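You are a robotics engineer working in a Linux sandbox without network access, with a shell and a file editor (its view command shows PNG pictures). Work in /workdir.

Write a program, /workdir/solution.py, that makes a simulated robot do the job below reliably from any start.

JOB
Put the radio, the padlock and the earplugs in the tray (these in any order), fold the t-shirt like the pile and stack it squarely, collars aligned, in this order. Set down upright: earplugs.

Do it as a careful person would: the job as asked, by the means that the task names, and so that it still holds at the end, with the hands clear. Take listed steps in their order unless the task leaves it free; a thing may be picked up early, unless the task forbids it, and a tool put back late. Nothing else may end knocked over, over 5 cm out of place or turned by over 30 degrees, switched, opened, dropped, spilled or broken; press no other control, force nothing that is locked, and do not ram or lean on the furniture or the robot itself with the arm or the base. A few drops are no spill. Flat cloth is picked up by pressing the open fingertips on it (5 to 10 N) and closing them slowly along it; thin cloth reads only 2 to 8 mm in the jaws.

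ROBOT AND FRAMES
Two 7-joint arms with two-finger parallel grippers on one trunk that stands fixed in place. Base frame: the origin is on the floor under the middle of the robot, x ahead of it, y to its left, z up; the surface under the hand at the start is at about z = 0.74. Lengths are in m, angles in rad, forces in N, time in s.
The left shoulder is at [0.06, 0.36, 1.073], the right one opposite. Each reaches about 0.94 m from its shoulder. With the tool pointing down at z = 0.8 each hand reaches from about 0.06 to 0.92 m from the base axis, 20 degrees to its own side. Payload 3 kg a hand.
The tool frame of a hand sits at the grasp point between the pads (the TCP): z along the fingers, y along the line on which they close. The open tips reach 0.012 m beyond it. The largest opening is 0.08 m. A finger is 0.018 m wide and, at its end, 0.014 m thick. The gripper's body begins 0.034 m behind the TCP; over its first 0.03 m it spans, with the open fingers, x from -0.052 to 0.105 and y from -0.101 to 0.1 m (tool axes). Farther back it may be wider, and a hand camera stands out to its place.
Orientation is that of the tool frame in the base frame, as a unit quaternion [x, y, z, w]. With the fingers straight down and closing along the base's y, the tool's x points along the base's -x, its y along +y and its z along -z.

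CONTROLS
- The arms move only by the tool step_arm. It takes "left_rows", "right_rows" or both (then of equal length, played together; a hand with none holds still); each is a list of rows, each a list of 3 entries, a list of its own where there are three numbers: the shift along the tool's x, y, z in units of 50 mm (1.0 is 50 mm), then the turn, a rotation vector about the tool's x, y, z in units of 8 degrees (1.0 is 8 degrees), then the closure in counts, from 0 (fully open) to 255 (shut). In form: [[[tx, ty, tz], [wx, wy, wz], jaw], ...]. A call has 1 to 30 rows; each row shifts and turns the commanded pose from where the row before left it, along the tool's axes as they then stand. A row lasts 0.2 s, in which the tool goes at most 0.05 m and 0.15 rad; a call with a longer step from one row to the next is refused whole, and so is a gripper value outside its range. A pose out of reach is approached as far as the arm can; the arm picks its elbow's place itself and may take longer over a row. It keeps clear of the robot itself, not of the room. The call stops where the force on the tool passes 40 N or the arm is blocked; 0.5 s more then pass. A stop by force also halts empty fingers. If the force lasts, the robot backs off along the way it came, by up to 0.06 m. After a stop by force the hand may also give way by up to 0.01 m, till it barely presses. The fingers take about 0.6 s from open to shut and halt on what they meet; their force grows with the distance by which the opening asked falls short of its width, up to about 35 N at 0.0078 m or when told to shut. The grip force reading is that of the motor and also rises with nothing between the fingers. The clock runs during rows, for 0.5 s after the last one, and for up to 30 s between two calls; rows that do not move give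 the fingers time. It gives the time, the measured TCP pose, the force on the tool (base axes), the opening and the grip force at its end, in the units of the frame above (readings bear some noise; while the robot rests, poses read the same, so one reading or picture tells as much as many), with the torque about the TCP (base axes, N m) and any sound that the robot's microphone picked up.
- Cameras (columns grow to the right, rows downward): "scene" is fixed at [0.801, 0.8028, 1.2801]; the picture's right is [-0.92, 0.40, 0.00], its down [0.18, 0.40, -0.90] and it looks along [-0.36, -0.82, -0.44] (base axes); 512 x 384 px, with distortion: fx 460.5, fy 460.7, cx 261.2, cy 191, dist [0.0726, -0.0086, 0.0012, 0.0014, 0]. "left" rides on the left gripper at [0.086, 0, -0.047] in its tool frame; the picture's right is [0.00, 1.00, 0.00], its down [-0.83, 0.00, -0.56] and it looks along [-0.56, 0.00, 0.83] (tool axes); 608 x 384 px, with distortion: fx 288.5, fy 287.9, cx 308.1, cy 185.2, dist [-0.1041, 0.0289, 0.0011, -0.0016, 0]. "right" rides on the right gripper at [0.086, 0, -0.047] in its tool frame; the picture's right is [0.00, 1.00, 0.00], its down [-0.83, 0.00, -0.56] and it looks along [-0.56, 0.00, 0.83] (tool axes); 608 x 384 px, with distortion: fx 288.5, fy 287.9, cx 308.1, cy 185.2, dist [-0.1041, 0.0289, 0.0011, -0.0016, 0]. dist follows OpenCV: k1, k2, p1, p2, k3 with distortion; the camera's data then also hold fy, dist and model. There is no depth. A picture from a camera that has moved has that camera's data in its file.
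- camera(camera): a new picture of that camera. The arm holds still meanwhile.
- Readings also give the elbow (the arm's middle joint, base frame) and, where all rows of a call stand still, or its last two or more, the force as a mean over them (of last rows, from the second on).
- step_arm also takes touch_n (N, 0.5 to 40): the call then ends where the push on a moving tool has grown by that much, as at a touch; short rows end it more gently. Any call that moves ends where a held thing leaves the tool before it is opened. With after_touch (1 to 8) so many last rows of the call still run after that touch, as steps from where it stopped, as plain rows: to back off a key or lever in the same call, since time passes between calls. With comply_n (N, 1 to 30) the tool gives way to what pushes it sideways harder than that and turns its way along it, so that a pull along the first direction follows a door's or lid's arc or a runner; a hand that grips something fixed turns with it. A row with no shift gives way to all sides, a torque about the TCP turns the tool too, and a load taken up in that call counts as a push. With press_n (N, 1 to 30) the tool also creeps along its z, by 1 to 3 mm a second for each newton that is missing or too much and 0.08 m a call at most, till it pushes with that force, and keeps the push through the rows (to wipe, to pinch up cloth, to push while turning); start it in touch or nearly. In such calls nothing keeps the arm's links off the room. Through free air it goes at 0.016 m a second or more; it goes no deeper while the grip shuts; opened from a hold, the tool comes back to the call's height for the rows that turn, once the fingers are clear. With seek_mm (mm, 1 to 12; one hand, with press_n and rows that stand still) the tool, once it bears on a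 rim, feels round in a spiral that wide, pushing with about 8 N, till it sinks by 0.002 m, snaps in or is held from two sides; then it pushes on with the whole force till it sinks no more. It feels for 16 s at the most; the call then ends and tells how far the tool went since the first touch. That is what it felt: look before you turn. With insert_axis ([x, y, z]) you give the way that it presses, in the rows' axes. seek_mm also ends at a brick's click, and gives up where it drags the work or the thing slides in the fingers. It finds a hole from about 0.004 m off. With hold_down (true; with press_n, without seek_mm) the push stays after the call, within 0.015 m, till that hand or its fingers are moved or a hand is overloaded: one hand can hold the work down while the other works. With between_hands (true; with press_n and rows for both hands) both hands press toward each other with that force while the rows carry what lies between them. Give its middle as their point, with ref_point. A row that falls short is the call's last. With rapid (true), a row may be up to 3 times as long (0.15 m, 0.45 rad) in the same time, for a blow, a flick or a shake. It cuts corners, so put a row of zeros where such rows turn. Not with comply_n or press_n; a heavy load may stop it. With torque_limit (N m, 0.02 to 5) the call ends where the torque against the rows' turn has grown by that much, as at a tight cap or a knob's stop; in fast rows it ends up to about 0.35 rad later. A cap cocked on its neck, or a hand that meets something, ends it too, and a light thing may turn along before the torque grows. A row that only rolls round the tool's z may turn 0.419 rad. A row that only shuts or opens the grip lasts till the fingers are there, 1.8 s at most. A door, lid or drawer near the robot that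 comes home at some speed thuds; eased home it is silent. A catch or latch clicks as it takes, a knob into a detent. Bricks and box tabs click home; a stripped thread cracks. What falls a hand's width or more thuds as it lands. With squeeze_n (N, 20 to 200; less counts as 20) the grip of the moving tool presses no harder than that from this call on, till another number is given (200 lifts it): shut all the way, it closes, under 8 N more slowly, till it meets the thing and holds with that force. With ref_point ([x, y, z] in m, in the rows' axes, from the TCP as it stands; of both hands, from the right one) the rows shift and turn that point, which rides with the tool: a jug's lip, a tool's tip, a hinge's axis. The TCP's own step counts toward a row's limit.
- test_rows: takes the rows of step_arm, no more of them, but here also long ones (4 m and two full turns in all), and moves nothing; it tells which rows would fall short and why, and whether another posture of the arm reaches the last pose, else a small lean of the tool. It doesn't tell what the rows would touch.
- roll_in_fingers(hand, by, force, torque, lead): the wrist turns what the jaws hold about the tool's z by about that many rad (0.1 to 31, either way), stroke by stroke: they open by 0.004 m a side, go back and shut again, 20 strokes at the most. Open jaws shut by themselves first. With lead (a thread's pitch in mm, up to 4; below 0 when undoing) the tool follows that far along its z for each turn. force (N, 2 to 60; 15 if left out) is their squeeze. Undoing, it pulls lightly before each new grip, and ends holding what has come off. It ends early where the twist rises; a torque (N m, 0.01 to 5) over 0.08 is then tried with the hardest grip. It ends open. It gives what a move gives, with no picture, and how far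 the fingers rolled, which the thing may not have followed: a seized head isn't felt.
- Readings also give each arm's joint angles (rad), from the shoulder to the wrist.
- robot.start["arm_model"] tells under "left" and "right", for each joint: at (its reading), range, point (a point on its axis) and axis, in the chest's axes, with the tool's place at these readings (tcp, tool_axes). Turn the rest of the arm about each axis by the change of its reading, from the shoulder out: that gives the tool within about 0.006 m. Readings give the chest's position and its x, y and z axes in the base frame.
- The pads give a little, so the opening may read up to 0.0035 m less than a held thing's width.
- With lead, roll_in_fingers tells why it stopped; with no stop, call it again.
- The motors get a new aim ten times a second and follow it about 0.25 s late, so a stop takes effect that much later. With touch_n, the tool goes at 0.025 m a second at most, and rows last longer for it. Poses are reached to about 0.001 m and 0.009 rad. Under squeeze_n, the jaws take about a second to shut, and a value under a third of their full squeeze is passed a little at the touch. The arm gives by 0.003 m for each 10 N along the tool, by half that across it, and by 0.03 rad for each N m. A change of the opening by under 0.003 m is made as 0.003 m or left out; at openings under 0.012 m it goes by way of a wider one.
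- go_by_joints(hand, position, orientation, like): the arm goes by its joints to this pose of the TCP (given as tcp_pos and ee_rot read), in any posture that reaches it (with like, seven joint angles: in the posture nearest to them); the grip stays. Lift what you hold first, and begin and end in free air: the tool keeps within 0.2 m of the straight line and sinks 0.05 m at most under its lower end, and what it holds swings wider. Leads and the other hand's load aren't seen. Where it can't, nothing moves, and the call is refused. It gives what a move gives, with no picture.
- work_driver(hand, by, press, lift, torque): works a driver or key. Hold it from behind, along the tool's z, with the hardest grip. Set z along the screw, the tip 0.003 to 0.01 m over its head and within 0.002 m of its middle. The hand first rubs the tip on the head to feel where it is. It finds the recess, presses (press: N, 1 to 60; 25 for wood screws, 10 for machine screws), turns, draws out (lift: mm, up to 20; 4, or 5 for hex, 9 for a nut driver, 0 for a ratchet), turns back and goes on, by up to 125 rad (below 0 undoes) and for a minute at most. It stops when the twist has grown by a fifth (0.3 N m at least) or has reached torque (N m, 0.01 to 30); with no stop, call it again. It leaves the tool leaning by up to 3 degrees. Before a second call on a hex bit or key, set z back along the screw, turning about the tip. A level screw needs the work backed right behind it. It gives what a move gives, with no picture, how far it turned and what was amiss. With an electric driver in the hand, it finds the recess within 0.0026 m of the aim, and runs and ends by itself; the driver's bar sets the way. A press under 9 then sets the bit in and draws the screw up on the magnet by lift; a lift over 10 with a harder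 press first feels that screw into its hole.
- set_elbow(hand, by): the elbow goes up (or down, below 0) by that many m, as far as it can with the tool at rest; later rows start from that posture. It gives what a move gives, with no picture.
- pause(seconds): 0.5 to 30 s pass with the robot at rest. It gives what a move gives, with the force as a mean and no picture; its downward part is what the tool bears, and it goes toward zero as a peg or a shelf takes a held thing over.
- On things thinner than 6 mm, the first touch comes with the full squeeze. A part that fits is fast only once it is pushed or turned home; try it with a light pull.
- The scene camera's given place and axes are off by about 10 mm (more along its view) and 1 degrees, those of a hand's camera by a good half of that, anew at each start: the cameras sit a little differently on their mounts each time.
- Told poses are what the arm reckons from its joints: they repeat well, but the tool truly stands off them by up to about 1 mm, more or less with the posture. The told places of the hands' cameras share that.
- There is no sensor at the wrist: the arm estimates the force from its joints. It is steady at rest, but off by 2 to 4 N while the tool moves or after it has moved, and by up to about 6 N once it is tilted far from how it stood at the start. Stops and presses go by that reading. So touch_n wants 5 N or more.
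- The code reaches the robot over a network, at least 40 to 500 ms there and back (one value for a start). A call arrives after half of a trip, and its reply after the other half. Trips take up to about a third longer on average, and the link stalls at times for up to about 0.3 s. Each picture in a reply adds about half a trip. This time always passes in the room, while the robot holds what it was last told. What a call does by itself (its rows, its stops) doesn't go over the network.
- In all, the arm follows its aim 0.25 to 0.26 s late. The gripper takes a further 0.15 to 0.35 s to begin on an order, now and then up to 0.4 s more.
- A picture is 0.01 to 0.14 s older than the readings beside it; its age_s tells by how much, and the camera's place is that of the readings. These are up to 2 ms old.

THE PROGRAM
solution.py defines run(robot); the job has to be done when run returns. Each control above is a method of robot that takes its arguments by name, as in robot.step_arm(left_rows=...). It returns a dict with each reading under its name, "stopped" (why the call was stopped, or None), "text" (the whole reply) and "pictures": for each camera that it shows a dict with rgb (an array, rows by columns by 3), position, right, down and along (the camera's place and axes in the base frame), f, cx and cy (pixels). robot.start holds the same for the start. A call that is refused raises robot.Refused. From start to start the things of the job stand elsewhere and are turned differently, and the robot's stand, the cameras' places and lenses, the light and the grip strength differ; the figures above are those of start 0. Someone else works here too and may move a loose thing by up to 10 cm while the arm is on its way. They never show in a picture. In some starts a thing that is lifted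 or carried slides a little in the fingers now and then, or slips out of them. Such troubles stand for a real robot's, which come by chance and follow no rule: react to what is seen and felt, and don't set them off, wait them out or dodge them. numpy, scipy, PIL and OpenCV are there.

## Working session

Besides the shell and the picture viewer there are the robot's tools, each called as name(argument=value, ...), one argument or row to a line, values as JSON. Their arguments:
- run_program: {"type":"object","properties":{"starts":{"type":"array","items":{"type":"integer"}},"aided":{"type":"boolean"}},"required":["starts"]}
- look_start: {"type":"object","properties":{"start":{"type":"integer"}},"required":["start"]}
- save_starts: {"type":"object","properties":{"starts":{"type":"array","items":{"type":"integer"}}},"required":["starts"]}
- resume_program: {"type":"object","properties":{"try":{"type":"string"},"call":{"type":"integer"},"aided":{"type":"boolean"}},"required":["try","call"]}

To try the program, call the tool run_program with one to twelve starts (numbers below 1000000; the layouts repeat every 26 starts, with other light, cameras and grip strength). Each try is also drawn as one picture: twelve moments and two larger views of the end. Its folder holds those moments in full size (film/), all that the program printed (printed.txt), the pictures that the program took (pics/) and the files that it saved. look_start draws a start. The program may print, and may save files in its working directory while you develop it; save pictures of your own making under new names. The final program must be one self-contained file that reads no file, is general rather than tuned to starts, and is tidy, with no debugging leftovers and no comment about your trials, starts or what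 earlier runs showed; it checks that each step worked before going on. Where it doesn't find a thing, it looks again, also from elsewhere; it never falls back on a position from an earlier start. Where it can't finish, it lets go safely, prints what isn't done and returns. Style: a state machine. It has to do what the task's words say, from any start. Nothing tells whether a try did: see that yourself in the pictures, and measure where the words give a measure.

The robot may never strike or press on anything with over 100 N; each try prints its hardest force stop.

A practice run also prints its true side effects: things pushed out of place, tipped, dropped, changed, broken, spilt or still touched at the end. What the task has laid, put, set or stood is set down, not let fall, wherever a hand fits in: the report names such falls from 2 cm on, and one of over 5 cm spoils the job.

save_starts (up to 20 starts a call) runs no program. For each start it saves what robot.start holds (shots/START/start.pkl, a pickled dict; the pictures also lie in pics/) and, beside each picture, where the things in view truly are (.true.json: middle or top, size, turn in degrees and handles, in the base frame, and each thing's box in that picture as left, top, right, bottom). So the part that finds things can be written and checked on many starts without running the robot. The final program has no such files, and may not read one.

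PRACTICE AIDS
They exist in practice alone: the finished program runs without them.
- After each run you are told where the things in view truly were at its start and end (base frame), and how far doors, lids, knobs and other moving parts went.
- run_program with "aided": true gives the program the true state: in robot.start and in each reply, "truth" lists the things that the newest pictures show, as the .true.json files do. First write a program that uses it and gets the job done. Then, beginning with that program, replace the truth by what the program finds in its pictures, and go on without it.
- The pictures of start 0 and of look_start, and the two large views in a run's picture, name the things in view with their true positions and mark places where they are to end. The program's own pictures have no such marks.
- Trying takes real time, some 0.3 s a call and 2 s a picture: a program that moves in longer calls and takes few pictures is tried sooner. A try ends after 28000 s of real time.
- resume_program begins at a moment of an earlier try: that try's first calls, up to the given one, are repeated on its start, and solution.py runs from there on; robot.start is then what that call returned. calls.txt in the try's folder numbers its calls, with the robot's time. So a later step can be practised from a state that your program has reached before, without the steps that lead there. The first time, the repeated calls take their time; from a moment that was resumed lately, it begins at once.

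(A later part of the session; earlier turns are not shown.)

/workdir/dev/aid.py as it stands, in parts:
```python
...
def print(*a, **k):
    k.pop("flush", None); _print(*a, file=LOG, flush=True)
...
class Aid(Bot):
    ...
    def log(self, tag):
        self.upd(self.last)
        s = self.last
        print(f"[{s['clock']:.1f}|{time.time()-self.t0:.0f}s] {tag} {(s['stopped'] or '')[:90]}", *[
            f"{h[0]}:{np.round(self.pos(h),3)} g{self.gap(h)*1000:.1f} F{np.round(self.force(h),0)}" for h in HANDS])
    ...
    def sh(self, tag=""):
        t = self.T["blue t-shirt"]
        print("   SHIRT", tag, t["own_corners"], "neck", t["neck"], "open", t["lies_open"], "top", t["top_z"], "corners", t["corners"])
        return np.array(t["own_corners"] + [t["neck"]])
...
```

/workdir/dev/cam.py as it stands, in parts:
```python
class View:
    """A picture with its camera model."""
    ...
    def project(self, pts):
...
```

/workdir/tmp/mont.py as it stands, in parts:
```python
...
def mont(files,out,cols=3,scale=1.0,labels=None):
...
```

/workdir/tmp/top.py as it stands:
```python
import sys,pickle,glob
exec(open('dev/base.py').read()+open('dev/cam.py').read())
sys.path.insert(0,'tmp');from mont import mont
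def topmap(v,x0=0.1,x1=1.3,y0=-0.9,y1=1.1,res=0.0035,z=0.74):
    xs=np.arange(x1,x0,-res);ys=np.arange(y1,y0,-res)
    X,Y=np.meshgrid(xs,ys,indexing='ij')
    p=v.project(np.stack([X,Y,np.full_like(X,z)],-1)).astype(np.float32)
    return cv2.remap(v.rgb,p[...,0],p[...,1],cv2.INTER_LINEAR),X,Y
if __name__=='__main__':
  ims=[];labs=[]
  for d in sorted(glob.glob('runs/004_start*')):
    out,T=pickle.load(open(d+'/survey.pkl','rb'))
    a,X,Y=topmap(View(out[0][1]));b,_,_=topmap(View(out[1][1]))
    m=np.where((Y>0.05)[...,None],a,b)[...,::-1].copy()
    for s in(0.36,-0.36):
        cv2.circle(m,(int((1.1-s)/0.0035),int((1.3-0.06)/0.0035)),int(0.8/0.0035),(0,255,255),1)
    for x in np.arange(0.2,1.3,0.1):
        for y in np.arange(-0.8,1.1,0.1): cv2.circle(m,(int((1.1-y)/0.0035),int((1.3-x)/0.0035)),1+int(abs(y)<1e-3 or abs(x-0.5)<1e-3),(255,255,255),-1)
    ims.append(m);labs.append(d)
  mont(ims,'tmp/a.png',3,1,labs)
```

```bash
cd /workdir; for s in 12 25; do echo == $s; grep -v 'move  ' runs/005_start$s/log.txt | cut -c1-250 | sed 's/ corners.*//' ; done; for s in 3 22; do echo == $s; grep -A60 'SHIRT heap' runs/005_start$s/log.txt | cut -c1-250 | sed 's/ corners.*//'; done
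cat > tmp/sh.py <<'E'
import sys,pickle,cv2
sys.path.insert(0,'tmp');from mont import mont
# usage: sh.py out cols scale  run:tag[,tag]:cam[,cam] ...
ims=[];labs=[]
for a in sys.argv[4:]:
    run,tags,cams=(a.split(':')+['',''])[:3]
    for i,s in enumerate(pickle.load(open(f'runs/{run}/shots.pkl','rb'))):
        if (not tags or s[0] in tags.split(',')) and (not cams or s[1][0] in cams):
            ims.append(s[2]['rgb'][...,::-1].copy());labs.append(f'{run} {i} {s[0]} {s[1]}')
mont(ims,sys.argv[1],int(sys.argv[2]),float(sys.argv[3]),labs)
E
python3 tmp/sh.py tmp/a.png 3 0.85 005_start12:heap,up,shaken,flat 005_start25:shaken,flat
```

```text
== 12
variant 0
[10.8|14s] grip  l:[0.45 0.3  1.3 ] g79.9 F[ 1.  2. -2.] r:[ 0.36  -0.271  0.756] g50.0 F[-0.  0.  2.]
[14.7|19s] move stopped in row 14 (right hand): the force on the tool passed its limit at 40 N (the readin l:[0.45 0.3  1.3 ] g79.9 F[-1. -0. -1.] r:[ 0.521 -0.42   0.768] g49.9 F[-0.  1. -1.]
[16.5|22s] grip  l:[0.45 0.3  1.3 ] g79.9 F[-1. -0. -2.] r:[ 0.521 -0.42   0.768] g65.0 F[-0.  1.  1.]
[25.2|30s] grip  l:[0.45 0.3  1.3 ] g79.9 F[-2.  2. -1.] r:[ 0.367 -0.082  0.756] g37.6 F[1. 0. 0.]
[29.1|35s] move stopped in row 14 (right hand): the force on the tool passed its limit at 40 N (the readin l:[0.45 0.3  1.3 ] g79.9 F[-1. -0. -1.] r:[ 0.511 -0.342  0.774] g37.6 F[ 1. -0. -0.]
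[30.9|37s] grip  l:[0.45 0.3  1.3 ] g79.9 F[-0. -0. -1.] r:[ 0.512 -0.342  0.774] g52.7 F[-0.  0.  0.]
[40.6|46s] grip  l:[0.45 0.3  1.3 ] g79.9 F[-2.  2. -0.] r:[0.405 0.324 0.771] g41.6 F[-0.  0. -1.]
[48.0|54s] grip  l:[0.45 0.3  1.3 ] g79.9 F[-2.  0. -1.] r:[ 0.6   -0.35   0.775] g56.5 F[-0.  0.  1.]
   SHIRT heap [[0.407, 0.071, 0.742], [0.472, 0.02, 0.744], [0.47, -0.037, 0.741], [0.432, 0.139, 0.741]] neck [0.583, 0.02, 0.749] open 0.18 top 0.828
[70.5|90s] grip  l:[0.404 0.138 0.756] g40.1 F[-0.  1.  7.] r:[ 0.45 -0.28  1.1 ] g56.5 F[-0.  0. -0.]
[72.9|113s] grip  l:[0.405 0.138 0.756] g3.4 F[1. 1. 7.] r:[ 0.45 -0.28  1.1 ] g56.5 F[-0.  0. -0.]
   SHIRT pulled [[0.34, 0.205, 0.742], [0.398, 0.138, 0.743], [0.406, 0.071, 0.741], [0.358, 0.28, 0.768]] neck [0.517, 0.135, 0.75] open 0.18 top 0.843
[82.4|197s] grip  l:[0.372 0.277 0.838] g3.2 F[-1.  0. -2.] r:[0.402 0.072 0.76 ] g30.4 F[ 1. -1.  5.]
[85.0|226s] grip  l:[0.372 0.277 0.838] g3.2 F[-1.  0. -2.] r:[0.402 0.073 0.759] g2.3 F[-0.  0.  6.]
   SHIRT up [[0.477, 0.227, 1.074], [0.479, -0.097, 1.03], [0.504, -0.199, 1.356], [0.461, 0.221, 1.315]] neck [0.498, 0.011, 1.177] open 0.18 top 1.384
[94.5|304s] move stopped in row 4 (left hand): the force on the tool changed by as much as was asked; the c l:[0.491 0.273 1.381] g3.2 F[-1. -3. -1.] r:[ 0.49  -0.249  1.379] g2.3 F[-1.  3.  0.]
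   SHIRT taut [[0.476, 0.212, 1.085], [0.485, -0.108, 1.073], [0.507, -0.248, 1.36], [0.471, 0.264, 1.312]] neck [0.492, 0.007, 1.235] open 0.13 top 1.384
[103.6|367s] shake  l:[0.49  0.263 1.378] g3.2 F[ 1. -1.  0.] r:[ 0.491 -0.244  1.379] g2.3 F[ 0.  2. -0.]
   SHIRT shaken [[0.472, 0.212, 1.086], [0.481, -0.109, 1.073], [0.508, -0.248, 1.361], [0.474, 0.267, 1.311]] neck [0.492, 0.008, 1.235] open 0.14 top 1.385
[110.5|419s] grip  l:[0.674 0.265 1.348] g48.8 F[-1.  0.  0.] r:[ 0.668 -0.243  1.35 ] g48.4 F[ 1.  0. -1.]
   SHIRT flat [[0.635, 0.157, 0.742], [0.639, -0.134, 0.742], [0.745, -0.339, 0.741], [0.752, 0.143, 0.761]] neck [0.708, -0.103, 0.741] open 0.4 top 0.794
== 25
variant 2
[7.7|11s] move stopped in row 2 (right hand): the force on the tool passed its limit at 40 N (the reading l:[0.45 0.3  1.3 ] g79.9 F[ 1. -0. -1.] r:[ 0.408 -0.645  0.928] g79.9 F[ 1.  1. -1.]
[9.4|12s] grip  l:[0.45 0.3  1.3 ] g79.9 F[ 0. -0. -1.] r:[ 0.408 -0.645  0.928] g0.0 F[ 1.  1. -1.]
[10.9|14s] move stopped in row 4 (right hand): the force on the tool passed its limit at 40 N (the reading l:[0.45 0.3  1.3 ] g79.9 F[-0. -1. -1.] r:[ 0.423 -0.634  0.868] g8.2 F[-0.  2.  0.]
[12.6|15s] grip  l:[0.45 0.3  1.3 ] g79.9 F[ 0. -1. -1.] r:[ 0.423 -0.634  0.868] g23.0 F[-1.  4.  1.]
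[13.6|17s] move stopped in row 2 (right hand): the force on the tool passed its limit at 40 N (the reading l:[0.45 0.3  1.3 ] g79.9 F[ 1. -0. -1.] r:[ 0.429 -0.63   0.87 ] g23.0 F[ 2.  1. -0.]
[19.7|24s] grip  l:[0.45 0.3  1.3 ] g79.9 F[ 1.  0. -1.] r:[ 0.405 -0.288  0.756] g37.4 F[ 0.  1. -0.]
[23.9|29s] move stopped in row 17 (right hand): the force on the tool passed its limit at 40 N (the readin l:[0.45 0.3  1.3 ] g79.9 F[ 0.  1. -1.] r:[ 0.56 -0.49  0.79] g37.4 F[ 0.  0. -1.]
[25.6|31s] grip  l:[0.45 0.3  1.3 ] g79.9 F[ 1.  1. -1.] r:[ 0.56  -0.49   0.791] g52.6 F[ 2.  1. -1.]
[36.1|41s] grip  l:[0.45 0.3  1.3 ] g79.9 F[ 1.  0. -2.] r:[0.382 0.122 0.77 ] g0.0 F[1. 0. 0.]
[43.3|47s] grip  l:[0.45 0.3  1.3 ] g79.9 F[-1. -1. -1.] r:[ 0.65  -0.499  0.777] g14.9 F[ 1.  1. -0.]
   SHIRT heap [[0.488, -0.14, 0.742], [0.562, -0.177, 0.744], [0.572, -0.233, 0.741], [0.499, -0.068, 0.741]] neck [0.67, -0.153, 0.749] open 0.18 top 0.828
[52.0|65s] grip  l:[ 0.469 -0.076  0.757] g39.8 F[-2. -0.  6.] r:[ 0.45 -0.28  1.1 ] g14.9 F[ 0.  0. -1.]
[54.1|83s] grip  l:[ 0.47  -0.076  0.757] g2.6 F[2. 1. 5.] r:[ 0.45 -0.28  1.1 ] g14.9 F[ 1.  0. -1.]
   SHIRT pulled [[0.414, -0.017, 0.742], [0.478, -0.076, 0.743], [0.492, -0.14, 0.741], [0.438, 0.077, 0.741]] neck [0.597, -0.068, 0.75] open 0.18 top 0.837
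[61.3|156s] grip  l:[0.44  0.064 0.837] g2.4 F[ 1. -1. -1.] r:[ 0.488 -0.139  0.759] g30.0 F[-0.  0.  6.]
[67.8|219s] grip  l:[0.44  0.064 0.837] g2.4 F[ 1. -1. -1.] r:[ 0.488 -0.139  0.758] g2.6 F[1. 2. 6.]
   SHIRT up [[0.525, 0.079, 1.068], [0.536, -0.243, 1.017], [0.56, -0.352, 1.358], [0.525, 0.103, 1.293]] neck [0.544, -0.144, 1.176] open 0.18 top 1.38
[75.9|287s] move stopped in row 4 (right hand): the force on the tool changed by as much as was asked; the  l:[0.539 0.116 1.38 ] g2.4 F[ 0. -2. -2.] r:[ 0.544 -0.393  1.38 ] g2.6 F[ 0.  3. -1.]
   SHIRT taut [[0.527, 0.072, 1.077], [0.535, -0.248, 1.053], [0.547, -0.391, 1.362], [0.528, 0.125, 1.282]] neck [0.541, -0.147, 1.226] open 0.12 top 1.38
[79.8|312s] shake  l:[0.597 0.108 1.378] g2.4 F[-0. -1. -1.] r:[ 0.648 -0.387  1.38 ] g2.6 F[2. 3. 0.]
   SHIRT shaken [[0.586, 0.066, 1.077], [0.626, -0.25, 1.055], [0.655, -0.391, 1.362], [0.583, 0.122, 1.281]] neck [0.624, -0.147, 1.228] open 0.13 top 1.379
[95.5|419s] grip  l:[0.33  0.106 0.775] g48.2 F[ 1.  1. -0.] r:[ 0.329 -0.382  0.775] g48.7 F[ 2.  0. -0.]
   SHIRT flat [[0.534, 0.076, 0.742], [0.565, -0.241, 0.744], [0.337, -0.374, 0.742], [0.409, 0.094, 0.749]] neck [0.44, -0.148, 0.746] open 0.56 top 0.802
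== 3
   SHIRT heap [[0.515, 0.009, 0.742], [0.596, -0.008, 0.744], [0.62, -0.06, 0.741], [0.506, 0.08, 0.741]] neck [0.694, 0.043, 0.749] open 0.17 top 0.828
[71.5|89s] move  l:[0.482 0.067 0.757] g40.0 F[0. 0. 2.] r:[ 0.451 -0.279  1.101] g15.2 F[ 0.  0. -0.]
[72.8|101s] grip  l:[0.483 0.067 0.756] g40.0 F[ 1. -0.  6.] r:[ 0.451 -0.279  1.101] g15.2 F[0. 0. 0.]
[75.1|122s] grip  l:[0.483 0.067 0.756] g3.3 F[1. 1. 6.] r:[ 0.451 -0.279  1.101] g15.2 F[0. 0. 0.]
[79.1|159s] move  l:[0.569 0.1   1.4  ] g3.3 F[ 1.  0. -0.] r:[ 0.409 -0.289  1.1  ] g15.2 F[1. 0. 0.]
   SHIRT hang [[0.569, 0.16, 1.104], [0.566, 0.023, 0.921], [0.538, 0.065, 0.922], [0.528, 0.111, 1.343]] neck [0.64, 0.13, 1.131] open 0.1 top 1.404
[92.3|263s] shake  l:[0.569 0.101 1.399] g3.3 F[-0. -1. -1.] r:[ 0.408 -0.288  1.1  ] g15.2 F[ 2. -0.  0.]
[93.6|270s] grip  l:[0.569 0.101 1.399] g3.3 F[-0. -1. -1.] r:[ 0.408 -0.288  1.1  ] g15.2 F[ 2. -0.  0.]
   SHIRT shaken [[0.583, 0.158, 1.104], [0.555, 0.028, 0.921], [0.538, 0.068, 0.922], [0.53, 0.113, 1.342]] neck [0.641, 0.126, 1.131] open 0.1 top 1.404
low 1 0.629
[95.6|284s] move  l:[0.568 0.096 1.398] g3.3 F[-0. -0. -1.] r:[ 0.425 -0.305  1.09 ] g15.2 F[1. 0. 2.]
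   SHIRT trail [[0.584, 0.156, 1.103], [0.556, 0.026, 0.919], [0.54, 0.065, 0.921], [0.529, 0.107, 1.341]] neck [0.643, 0.122, 1.13] open 0.1 top 1.403
[100.2|313s] move  l:[0.569 0.097 1.398] g3.3 F[-1. -1. -2.] r:[0.558 0.038 0.757] g40.0 F[-0.  1.  1.]
[101.5|320s] grip  l:[0.569 0.097 1.398] g3.3 F[-1. -1. -2.] r:[0.559 0.037 0.754] g40.0 F[0. 0. 2.]
[103.7|332s] grip  l:[0.569 0.097 1.398] g3.3 F[-1. -1. -2.] r:[0.558 0.037 0.752] g0.0 F[-1. -2.  6.]
[107.1|355s] move  l:[0.59  0.28  1.249] g3.3 F[ 1. -3. -1.] r:[ 0.59  -0.258  1.249] g0.0 F[ 1. -0. -1.]
[113.8|404s] move  l:[0.589 0.43  1.251] g3.3 F[ 0. -1. -1.] r:[ 0.59  -0.349  1.25 ] g0.0 F[2. 0. 1.]
   SHIRT taut [[0.604, 0.479, 0.953], [0.575, 0.324, 0.788], [0.552, 0.351, 0.782], [0.55, 0.446, 1.194]] neck [0.663, 0.443, 0.982] open 0.11 top 1.256
[119.4|442s] shake  l:[0.59  0.429 1.25 ] g3.3 F[ 2.  0. -0.] r:[ 0.591 -0.349  1.251] g0.0 F[-0. -1.  0.]
   SHIRT shaken2 [[0.623, 0.478, 0.954], [0.562, 0.373, 0.783], [0.546, 0.405, 0.782], [0.558, 0.453, 1.194]] neck [0.669, 0.432, 0.983] open 0.1 top 1.256
[126.3|499s] move  l:[0.4   0.422 0.82 ] g3.3 F[ 1. -1. -1.] r:[ 0.4  -0.34  0.82] g0.0 F[ 1. -0.  0.]
[128.2|513s] grip  l:[0.4   0.422 0.82 ] g48.8 F[ 0. -1. -1.] r:[ 0.4  -0.34  0.82] g48.8 F[1. 0. 1.]
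[129.6|514s] move  l:[0.4   0.422 0.919] g48.8 F[ 0. -1. -0.] r:[ 0.4   -0.34   0.919] g48.8 F[ 2.  1. -0.]
[133.4|518s] move  l:[0.56  0.209 1.25 ] g79.9 F[ 0. -0.  2.] r:[ 0.56 -0.19  1.25] g79.9 F[ 1. -0.  0.]
   SHIRT diag [[0.69, 0.498, 0.783], [0.636, 0.372, 0.783], [0.639, 0.422, 0.782], [0.445, 0.422, 0.741]] neck [0.658, 0.494, 0.799] open 0.32 top 0.835
== 22
   SHIRT heap [[0.607, 0.046, 0.742], [0.682, 0.011, 0.744], [0.692, -0.045, 0.741], [0.616, 0.118, 0.741]] neck [0.79, 0.036, 0.749] open 0.18 top 0.828
[67.9|92s] move  l:[0.588 0.11  0.757] g40.3 F[-0.  1.  1.] r:[ 0.45  -0.279  1.1  ] g56.4 F[-1.  1.  0.]
[69.1|102s] grip  l:[0.588 0.109 0.756] g40.3 F[0. 2. 5.] r:[ 0.45  -0.279  1.1  ] g56.4 F[-1.  1.  0.]
[71.2|118s] grip  l:[0.589 0.11  0.756] g3.1 F[0. 2. 6.] r:[ 0.45  -0.279  1.1  ] g56.4 F[-0.  1.  0.]
[75.7|161s] move stopped in row 13 (right hand): the arm was blocked (forearm on something outside); the co l:[0.588 0.142 1.244] g3.1 F[-0.  1. -0.] r:[ 0.42  -0.256  1.097] g56.4 F[ 0. -1.  1.]
   SHIRT hang [[0.66, 0.145, 0.949], [0.533, 0.119, 0.763], [0.55, 0.152, 0.763], [0.564, 0.138, 1.173]] neck [0.65, 0.11, 0.969] open 0.1 top 1.247
[79.3|195s] shake  l:[0.588 0.142 1.244] g3.1 F[-1.  2.  0.] r:[ 0.42  -0.256  1.097] g56.4 F[-0.  0.  0.]
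[81.3|206s] grip  l:[0.588 0.142 1.245] g3.1 F[-0.  1. -0.] r:[ 0.42  -0.256  1.097] g56.4 F[0. 0. 0.]
   SHIRT shaken [[0.658, 0.116, 0.947], [0.537, 0.141, 0.771], [0.569, 0.163, 0.771], [0.571, 0.139, 1.171]] neck [0.638, 0.078, 0.971] open 0.11 top 1.247
low 1 0.779
[84.7|236s] move  l:[0.588 0.065 1.368] g3.1 F[-0.  1. -0.] r:[ 0.454 -0.288  1.074] g56.4 F[-2.  1.  1.]
   SHIRT trail [[0.657, 0.046, 1.071], [0.536, 0.071, 0.896], [0.566, 0.098, 0.896], [0.57, 0.062, 1.296]] neck [0.639, 0.008, 1.095] open 0.11 top 1.371
[88.9|272s] move  l:[0.588 0.065 1.368] g3.1 F[-0.  1. -2.] r:[0.534 0.082 0.755] g40.3 F[ 0. -1.  3.]
[90.1|280s] grip  l:[0.588 0.065 1.368] g3.1 F[-0.  1. -2.] r:[0.534 0.082 0.752] g40.3 F[-1. -1.  5.]
[91.2|288s] grip stopped in row 1 (right hand): the force on the tool passed its limit at 40 N (the reading l:[0.588 0.065 1.368] g3.1 F[ 0.  1. -2.] r:[0.534 0.082 0.753] g18.7 F[-2.  2.  2.]
[94.7|315s] move  l:[0.59 0.33 1.25] g3.1 F[ 0.  0. -1.] r:[ 0.59 -0.21  1.25] g0.0 F[2. 1. 0.]
[101.3|354s] move  l:[0.592 0.48  1.25 ] g3.1 F[-1. -1. -1.] r:[ 0.59 -0.3   1.25] g0.0 F[1. 1. 2.]
   SHIRT taut [[0.625, 0.515, 0.949], [0.563, 0.532, 0.777], [0.563, 0.497, 0.774], [0.585, 0.486, 1.175]] neck [0.582, 0.401, 0.977] open 0.1 top 1.253
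[106.8|401s] shake  l:[0.591 0.48  1.25 ] g3.1 F[-0.  1. -1.] r:[ 0.591 -0.302  1.25 ] g0.0 F[-2.  1.  1.]
   SHIRT shaken2 [[0.617, 0.508, 0.949], [0.559, 0.53, 0.779], [0.552, 0.488, 0.774], [0.586, 0.485, 1.175]] neck [0.573, 0.399, 0.979] open 0.11 top 1.254
[110.8|435s] move  l:[0.777 0.471 1.2  ] g3.1 F[-1.  0. -0.] r:[ 0.78  -0.291  1.2  ] g0.0 F[ 1. -1. -0.]
[112.6|454s] grip  l:[0.777 0.471 1.2  ] g48.6 F[-1.  0.  0.] r:[ 0.78  -0.291  1.2  ] g48.4 F[ 1. -1.  0.]
[113.5|461s] move  l:[0.776 0.471 1.202] g48.6 F[0. 0. 1.] r:[ 0.78  -0.291  1.204] g48.4 F[-1.  1.  0.]
[116.9|463s] move  l:[0.56 0.26 1.25] g80.1 F[0. 2. 0.] r:[ 0.56  -0.14   1.251] g80.1 F[-0. -0.  0.]
   SHIRT diag [[0.835, 0.514, 0.742], [0.632, 0.525, 0.787], [0.627, 0.472, 0.784], [0.862, 0.529, 0.759]] neck [0.768, 0.409, 0.788] open 0.18 top 0.87
```

View /workdir/tmp/a.png

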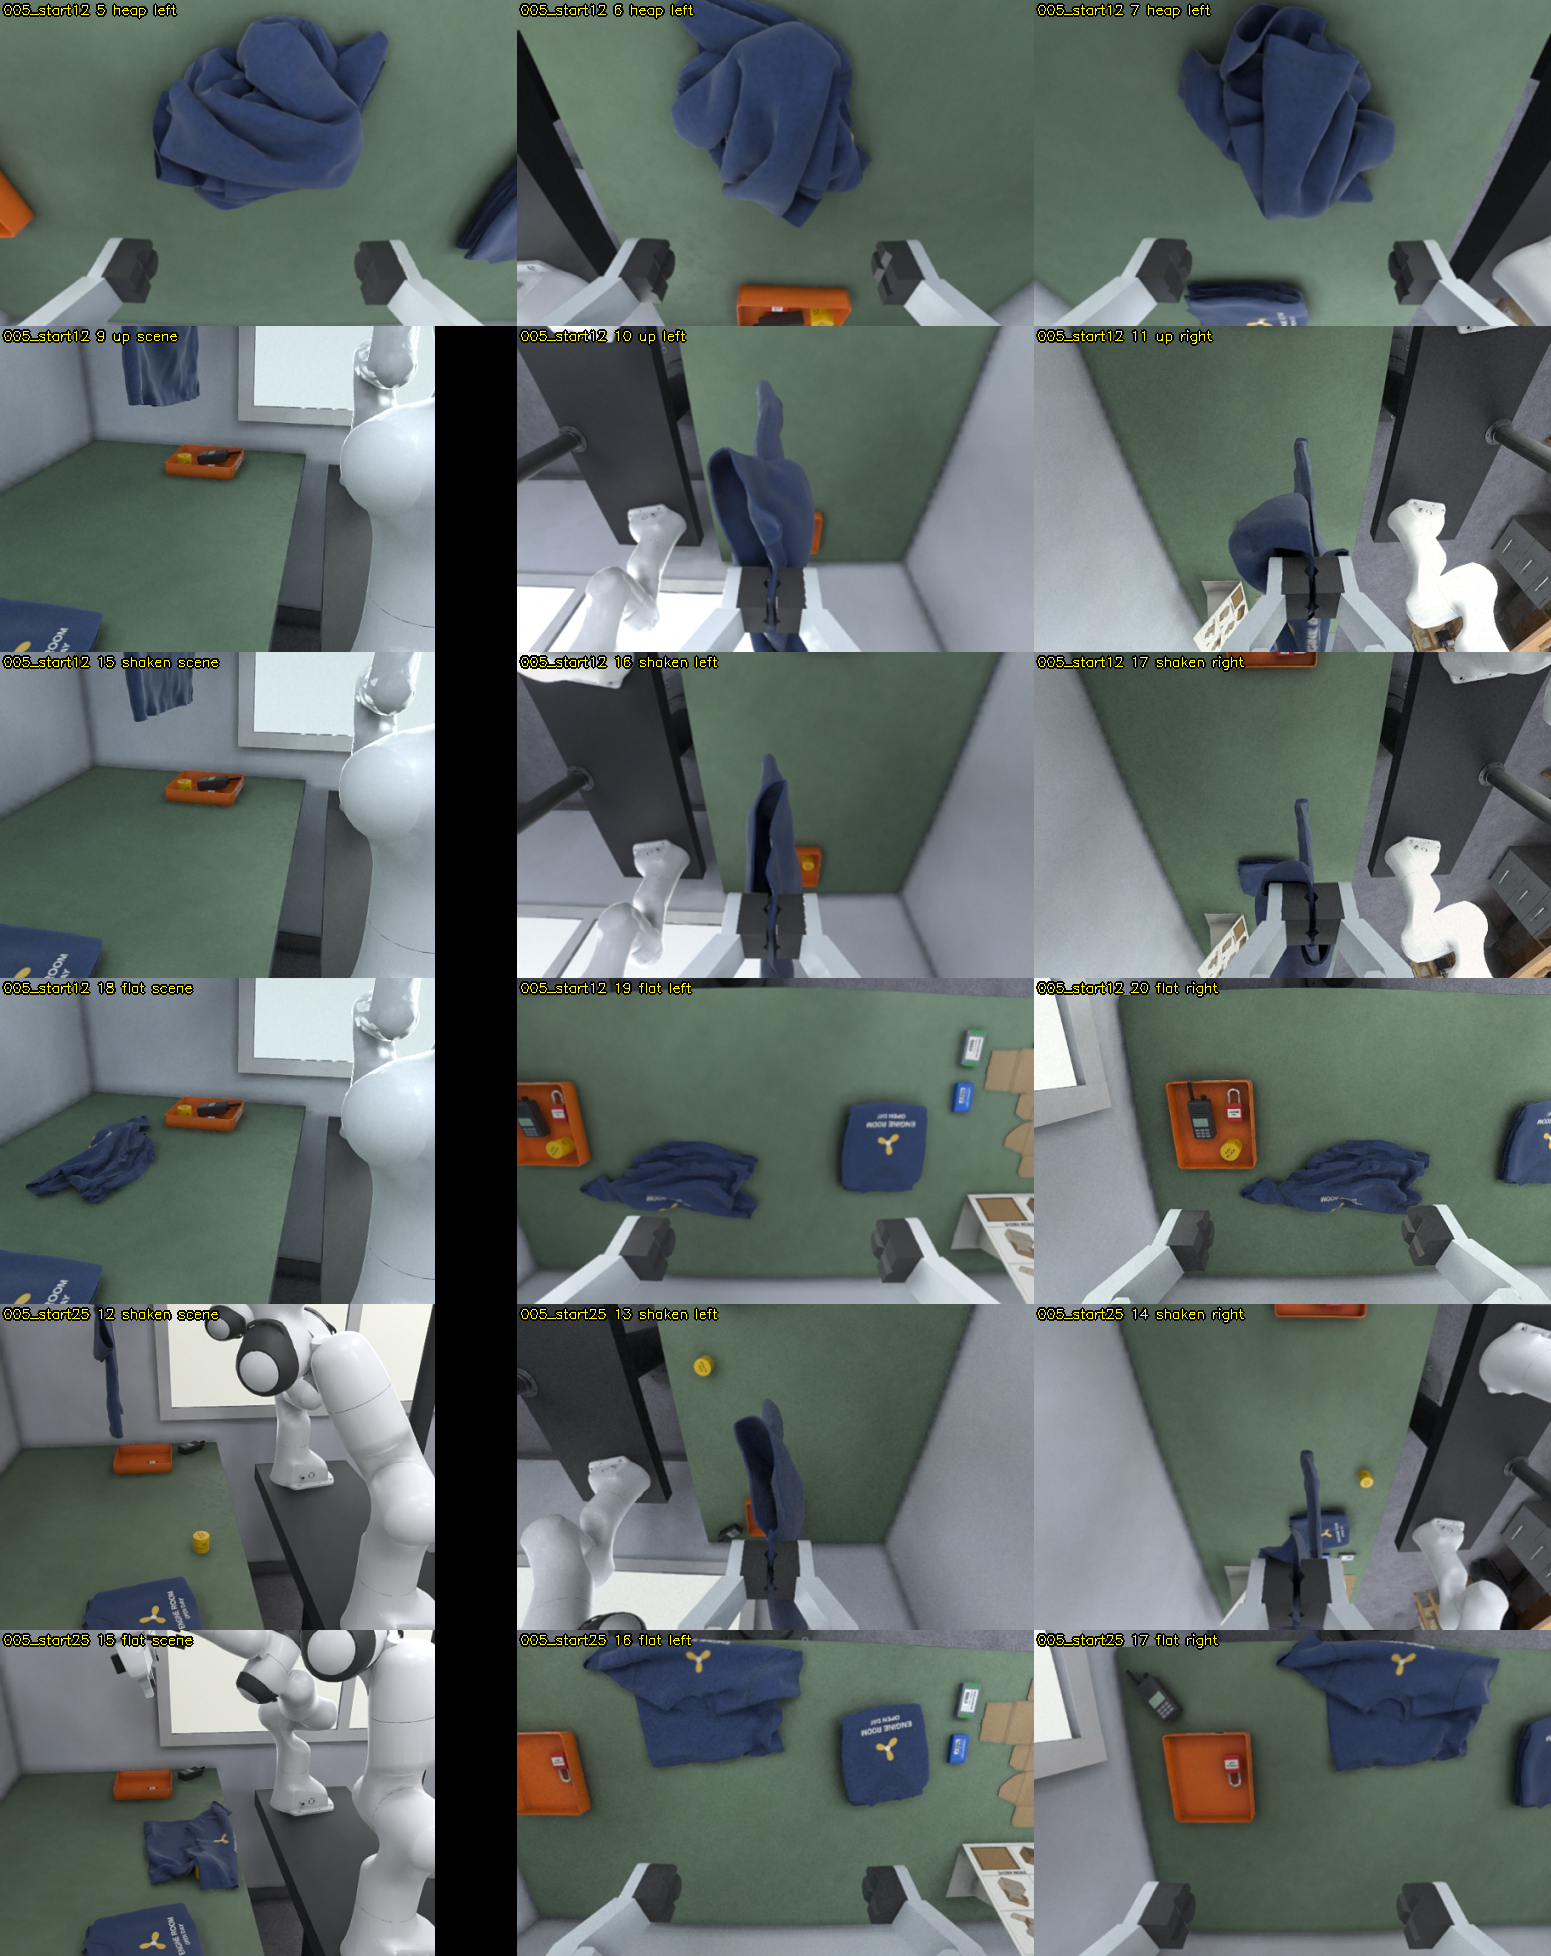

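```bash
cd /workdir; python3 tmp/sh.py tmp/a.png 3 0.85 005_start3:shaken,taut,diag 005_start22:shaken 005_start17:flat; python3 - <<'E'
import pickle,sys
sys.path.insert(0,'tmp')
from top import *
S=pickle.load(open('runs/005_start25/shots.pkl','rb'))
m,X,Y=topmap(View(S[-2][2]),0.25,0.75,-0.45,0.5,0.001,0.745)
m=m[...,::-1].copy()
cv2.imwrite('tmp/b.png',cv2.convertScaleAbs(m,alpha=1.6))
E
```

```text
(no output)
```

View /workdir/tmp/a.png

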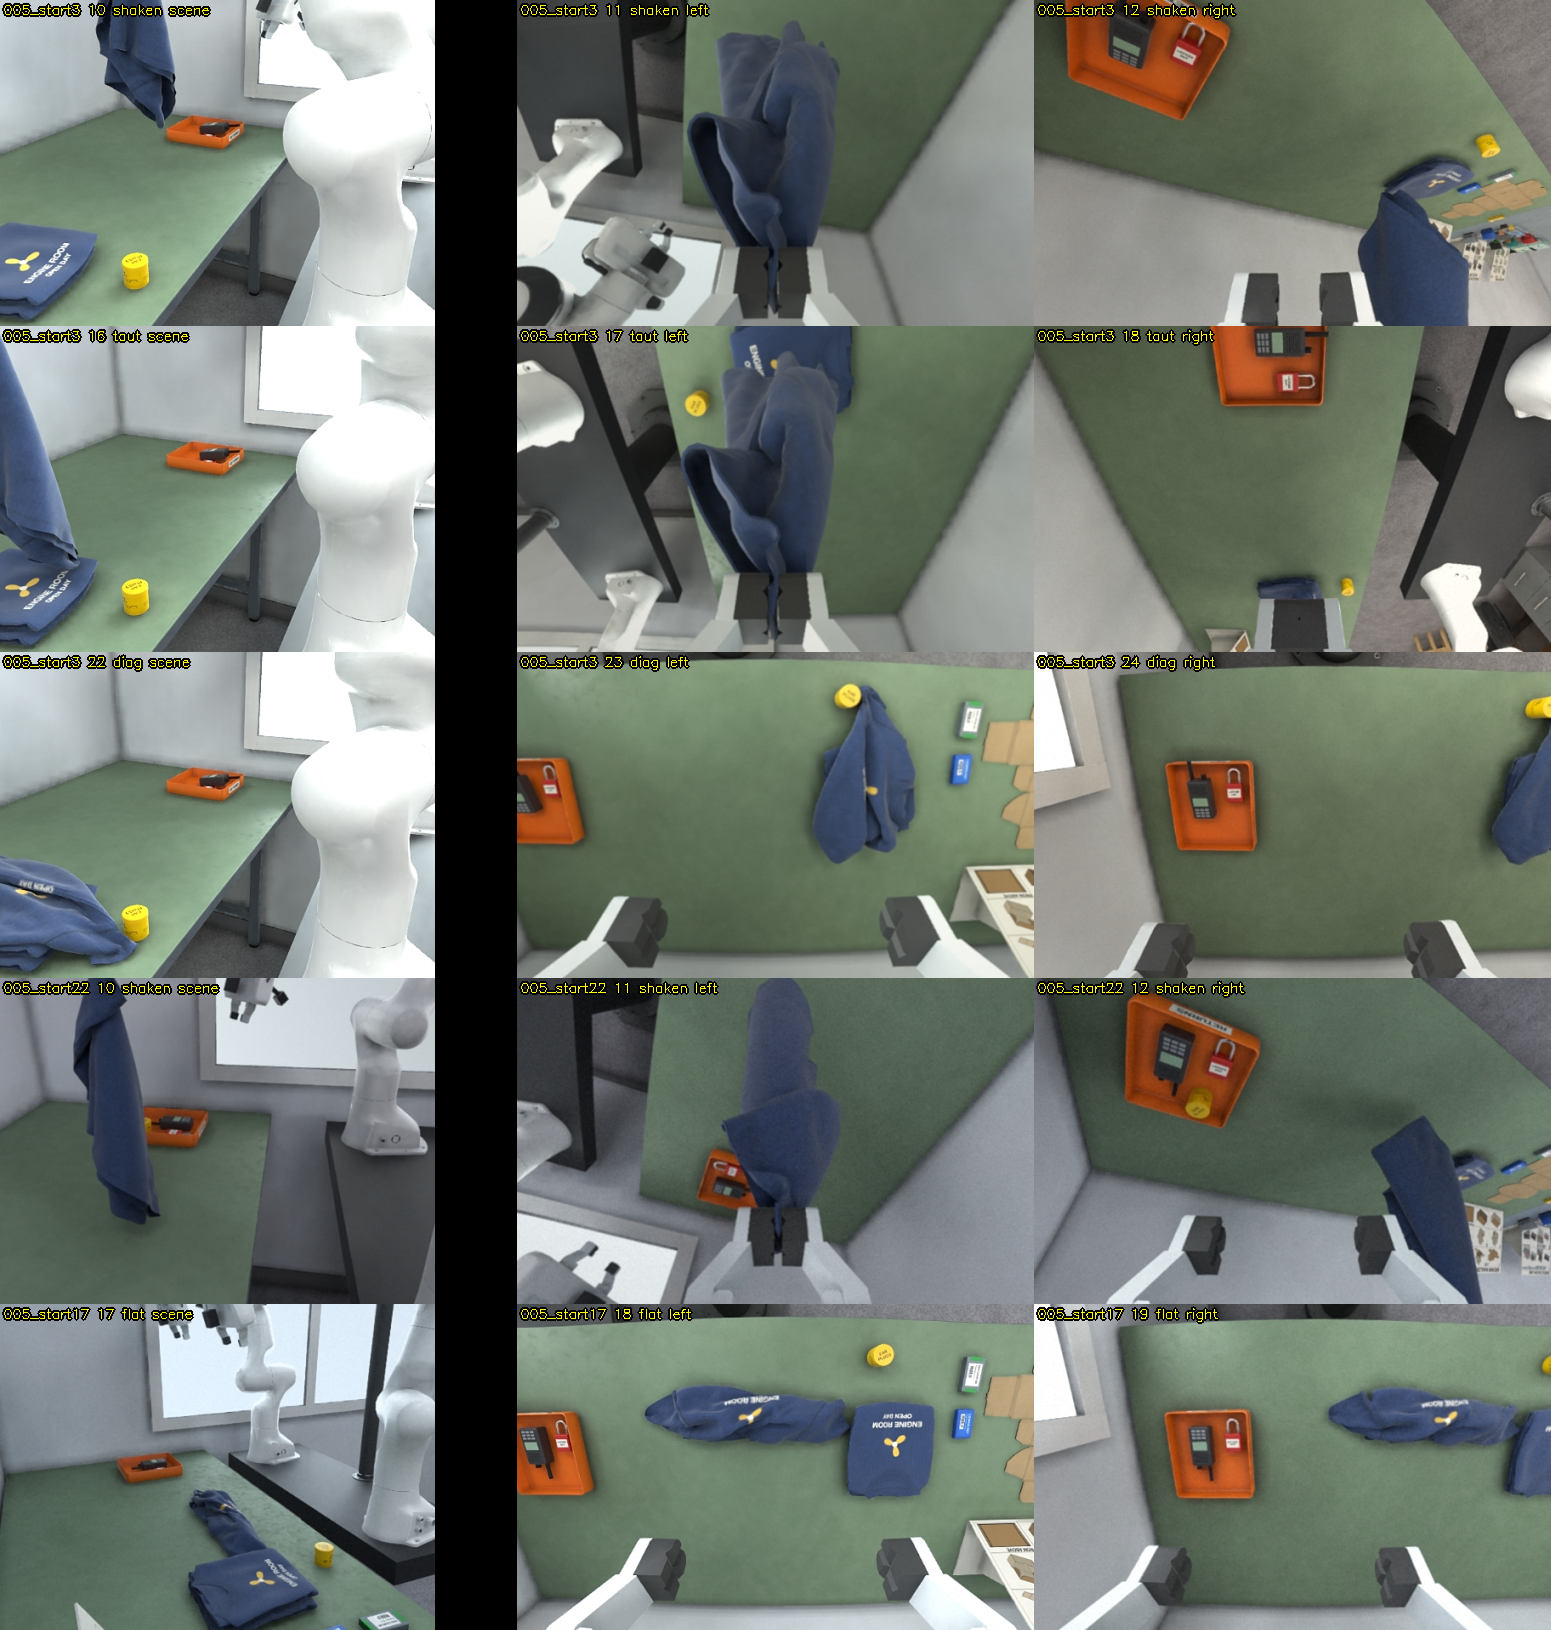

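View /workdir/tmp/b.png

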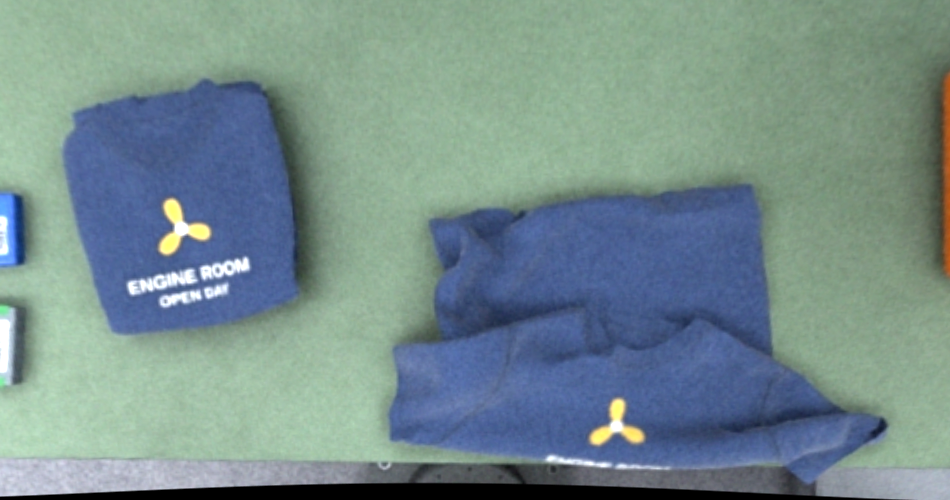

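```bash
cd /workdir; cat > tmp/col.py <<'E'
import sys,pickle,json,glob
sys.path.insert(0,'tmp')
from top import *
np.set_printoptions(precision=2,suppress=True,linewidth=170)
def feats(rgb):
    f=cv2.GaussianBlur(rgb.astype(np.float32),(0,0),1.0)+4
    L=np.log(f);return np.stack([L[...,0]-L[...,1],L[...,2]-L[...,1],L.mean(-1)],-1)
S={}
for d in sorted(glob.glob('runs/004_start*')):
    out,T=pickle.load(open(d+'/survey.pkl','rb'))
    T={t['name']:t for o in out for t in o[2]['truth']}
    for h,p,_ in out[:2]:
        v=View(p);F=feats(v.rgb)
        g=(F[...,0]<-0.1)&(F[...,1]<-0.05)
        if g.sum()<1000: continue
        ref=np.median(F[g],0);S.setdefault('ref',[]).append(ref);S.setdefault('sd',[]).append(F[g].std(0))
        def add(n,P):
            u=v.project(np.array([P]))[0].round().astype(int)
            if 5<u[0]<600 and 5<u[1]<270: S.setdefault(n,[]).append(np.median(F[u[1]-2:u[1]+3,u[0]-2:u[0]+3].reshape(-1,3),0)-ref)
        add('tray',T['tray']['centre']);add('ear',np.array(T['earplugs']['centre'])+[0,0,0.02]);add('heap',np.array(T['blue t-shirt']['centre'])+[0,0,0.04])
        e=T['tray']['centre'][0]-0.3
        if e>0.38: add('floor',[e-0.04,0,0.74])
        add('wall',[e+0.3,T['tray']['centre'][1]-0.22,0.74])
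        t=T['radio'];y=math.radians(t['yaw']);add('radio',np.array(t['centre'])+0.015*np.array([-math.sin(y),math.cos(y),1]))
for k,a in S.items(): a=np.array(a);print(k,len(a),a.min(0),np.median(a,0),a.max(0))
ims=[]
for n in (0,12,19):
    out,T=pickle.load(open(f'runs/004_start{n}/survey.pkl','rb'))
    for i in (0,2,4):
        m,X,Y=topmap(View(out[i][1]),0.3,1.0,-0.3,0.8,0.002)
        g=np.log(m.astype(np.float32).mean(-1)+4);g=cv2.GaussianBlur(g,(0,0),1.5)-cv2.GaussianBlur(g,(0,0),8)
        ims.append(cv2.cvtColor(np.clip(128+g*3000,0,255).astype(np.uint8),cv2.COLOR_GRAY2BGR))
mont(ims,'tmp/a.png',3,0.8)
E
python3 tmp/col.py
```

```text
Traceback (most recent call last):
  File "/workdir/tmp/col.py", line 20, in <module>
    add('tray',T['tray']['centre']);add('ear',np.array(T['earplugs']['centre'])+[0,0,0.02]);add('heap',np.array(T['blue t-shirt']['centre'])+[0,0,0.04])
               ~^^^^^^^^
KeyError: 'tray'
```

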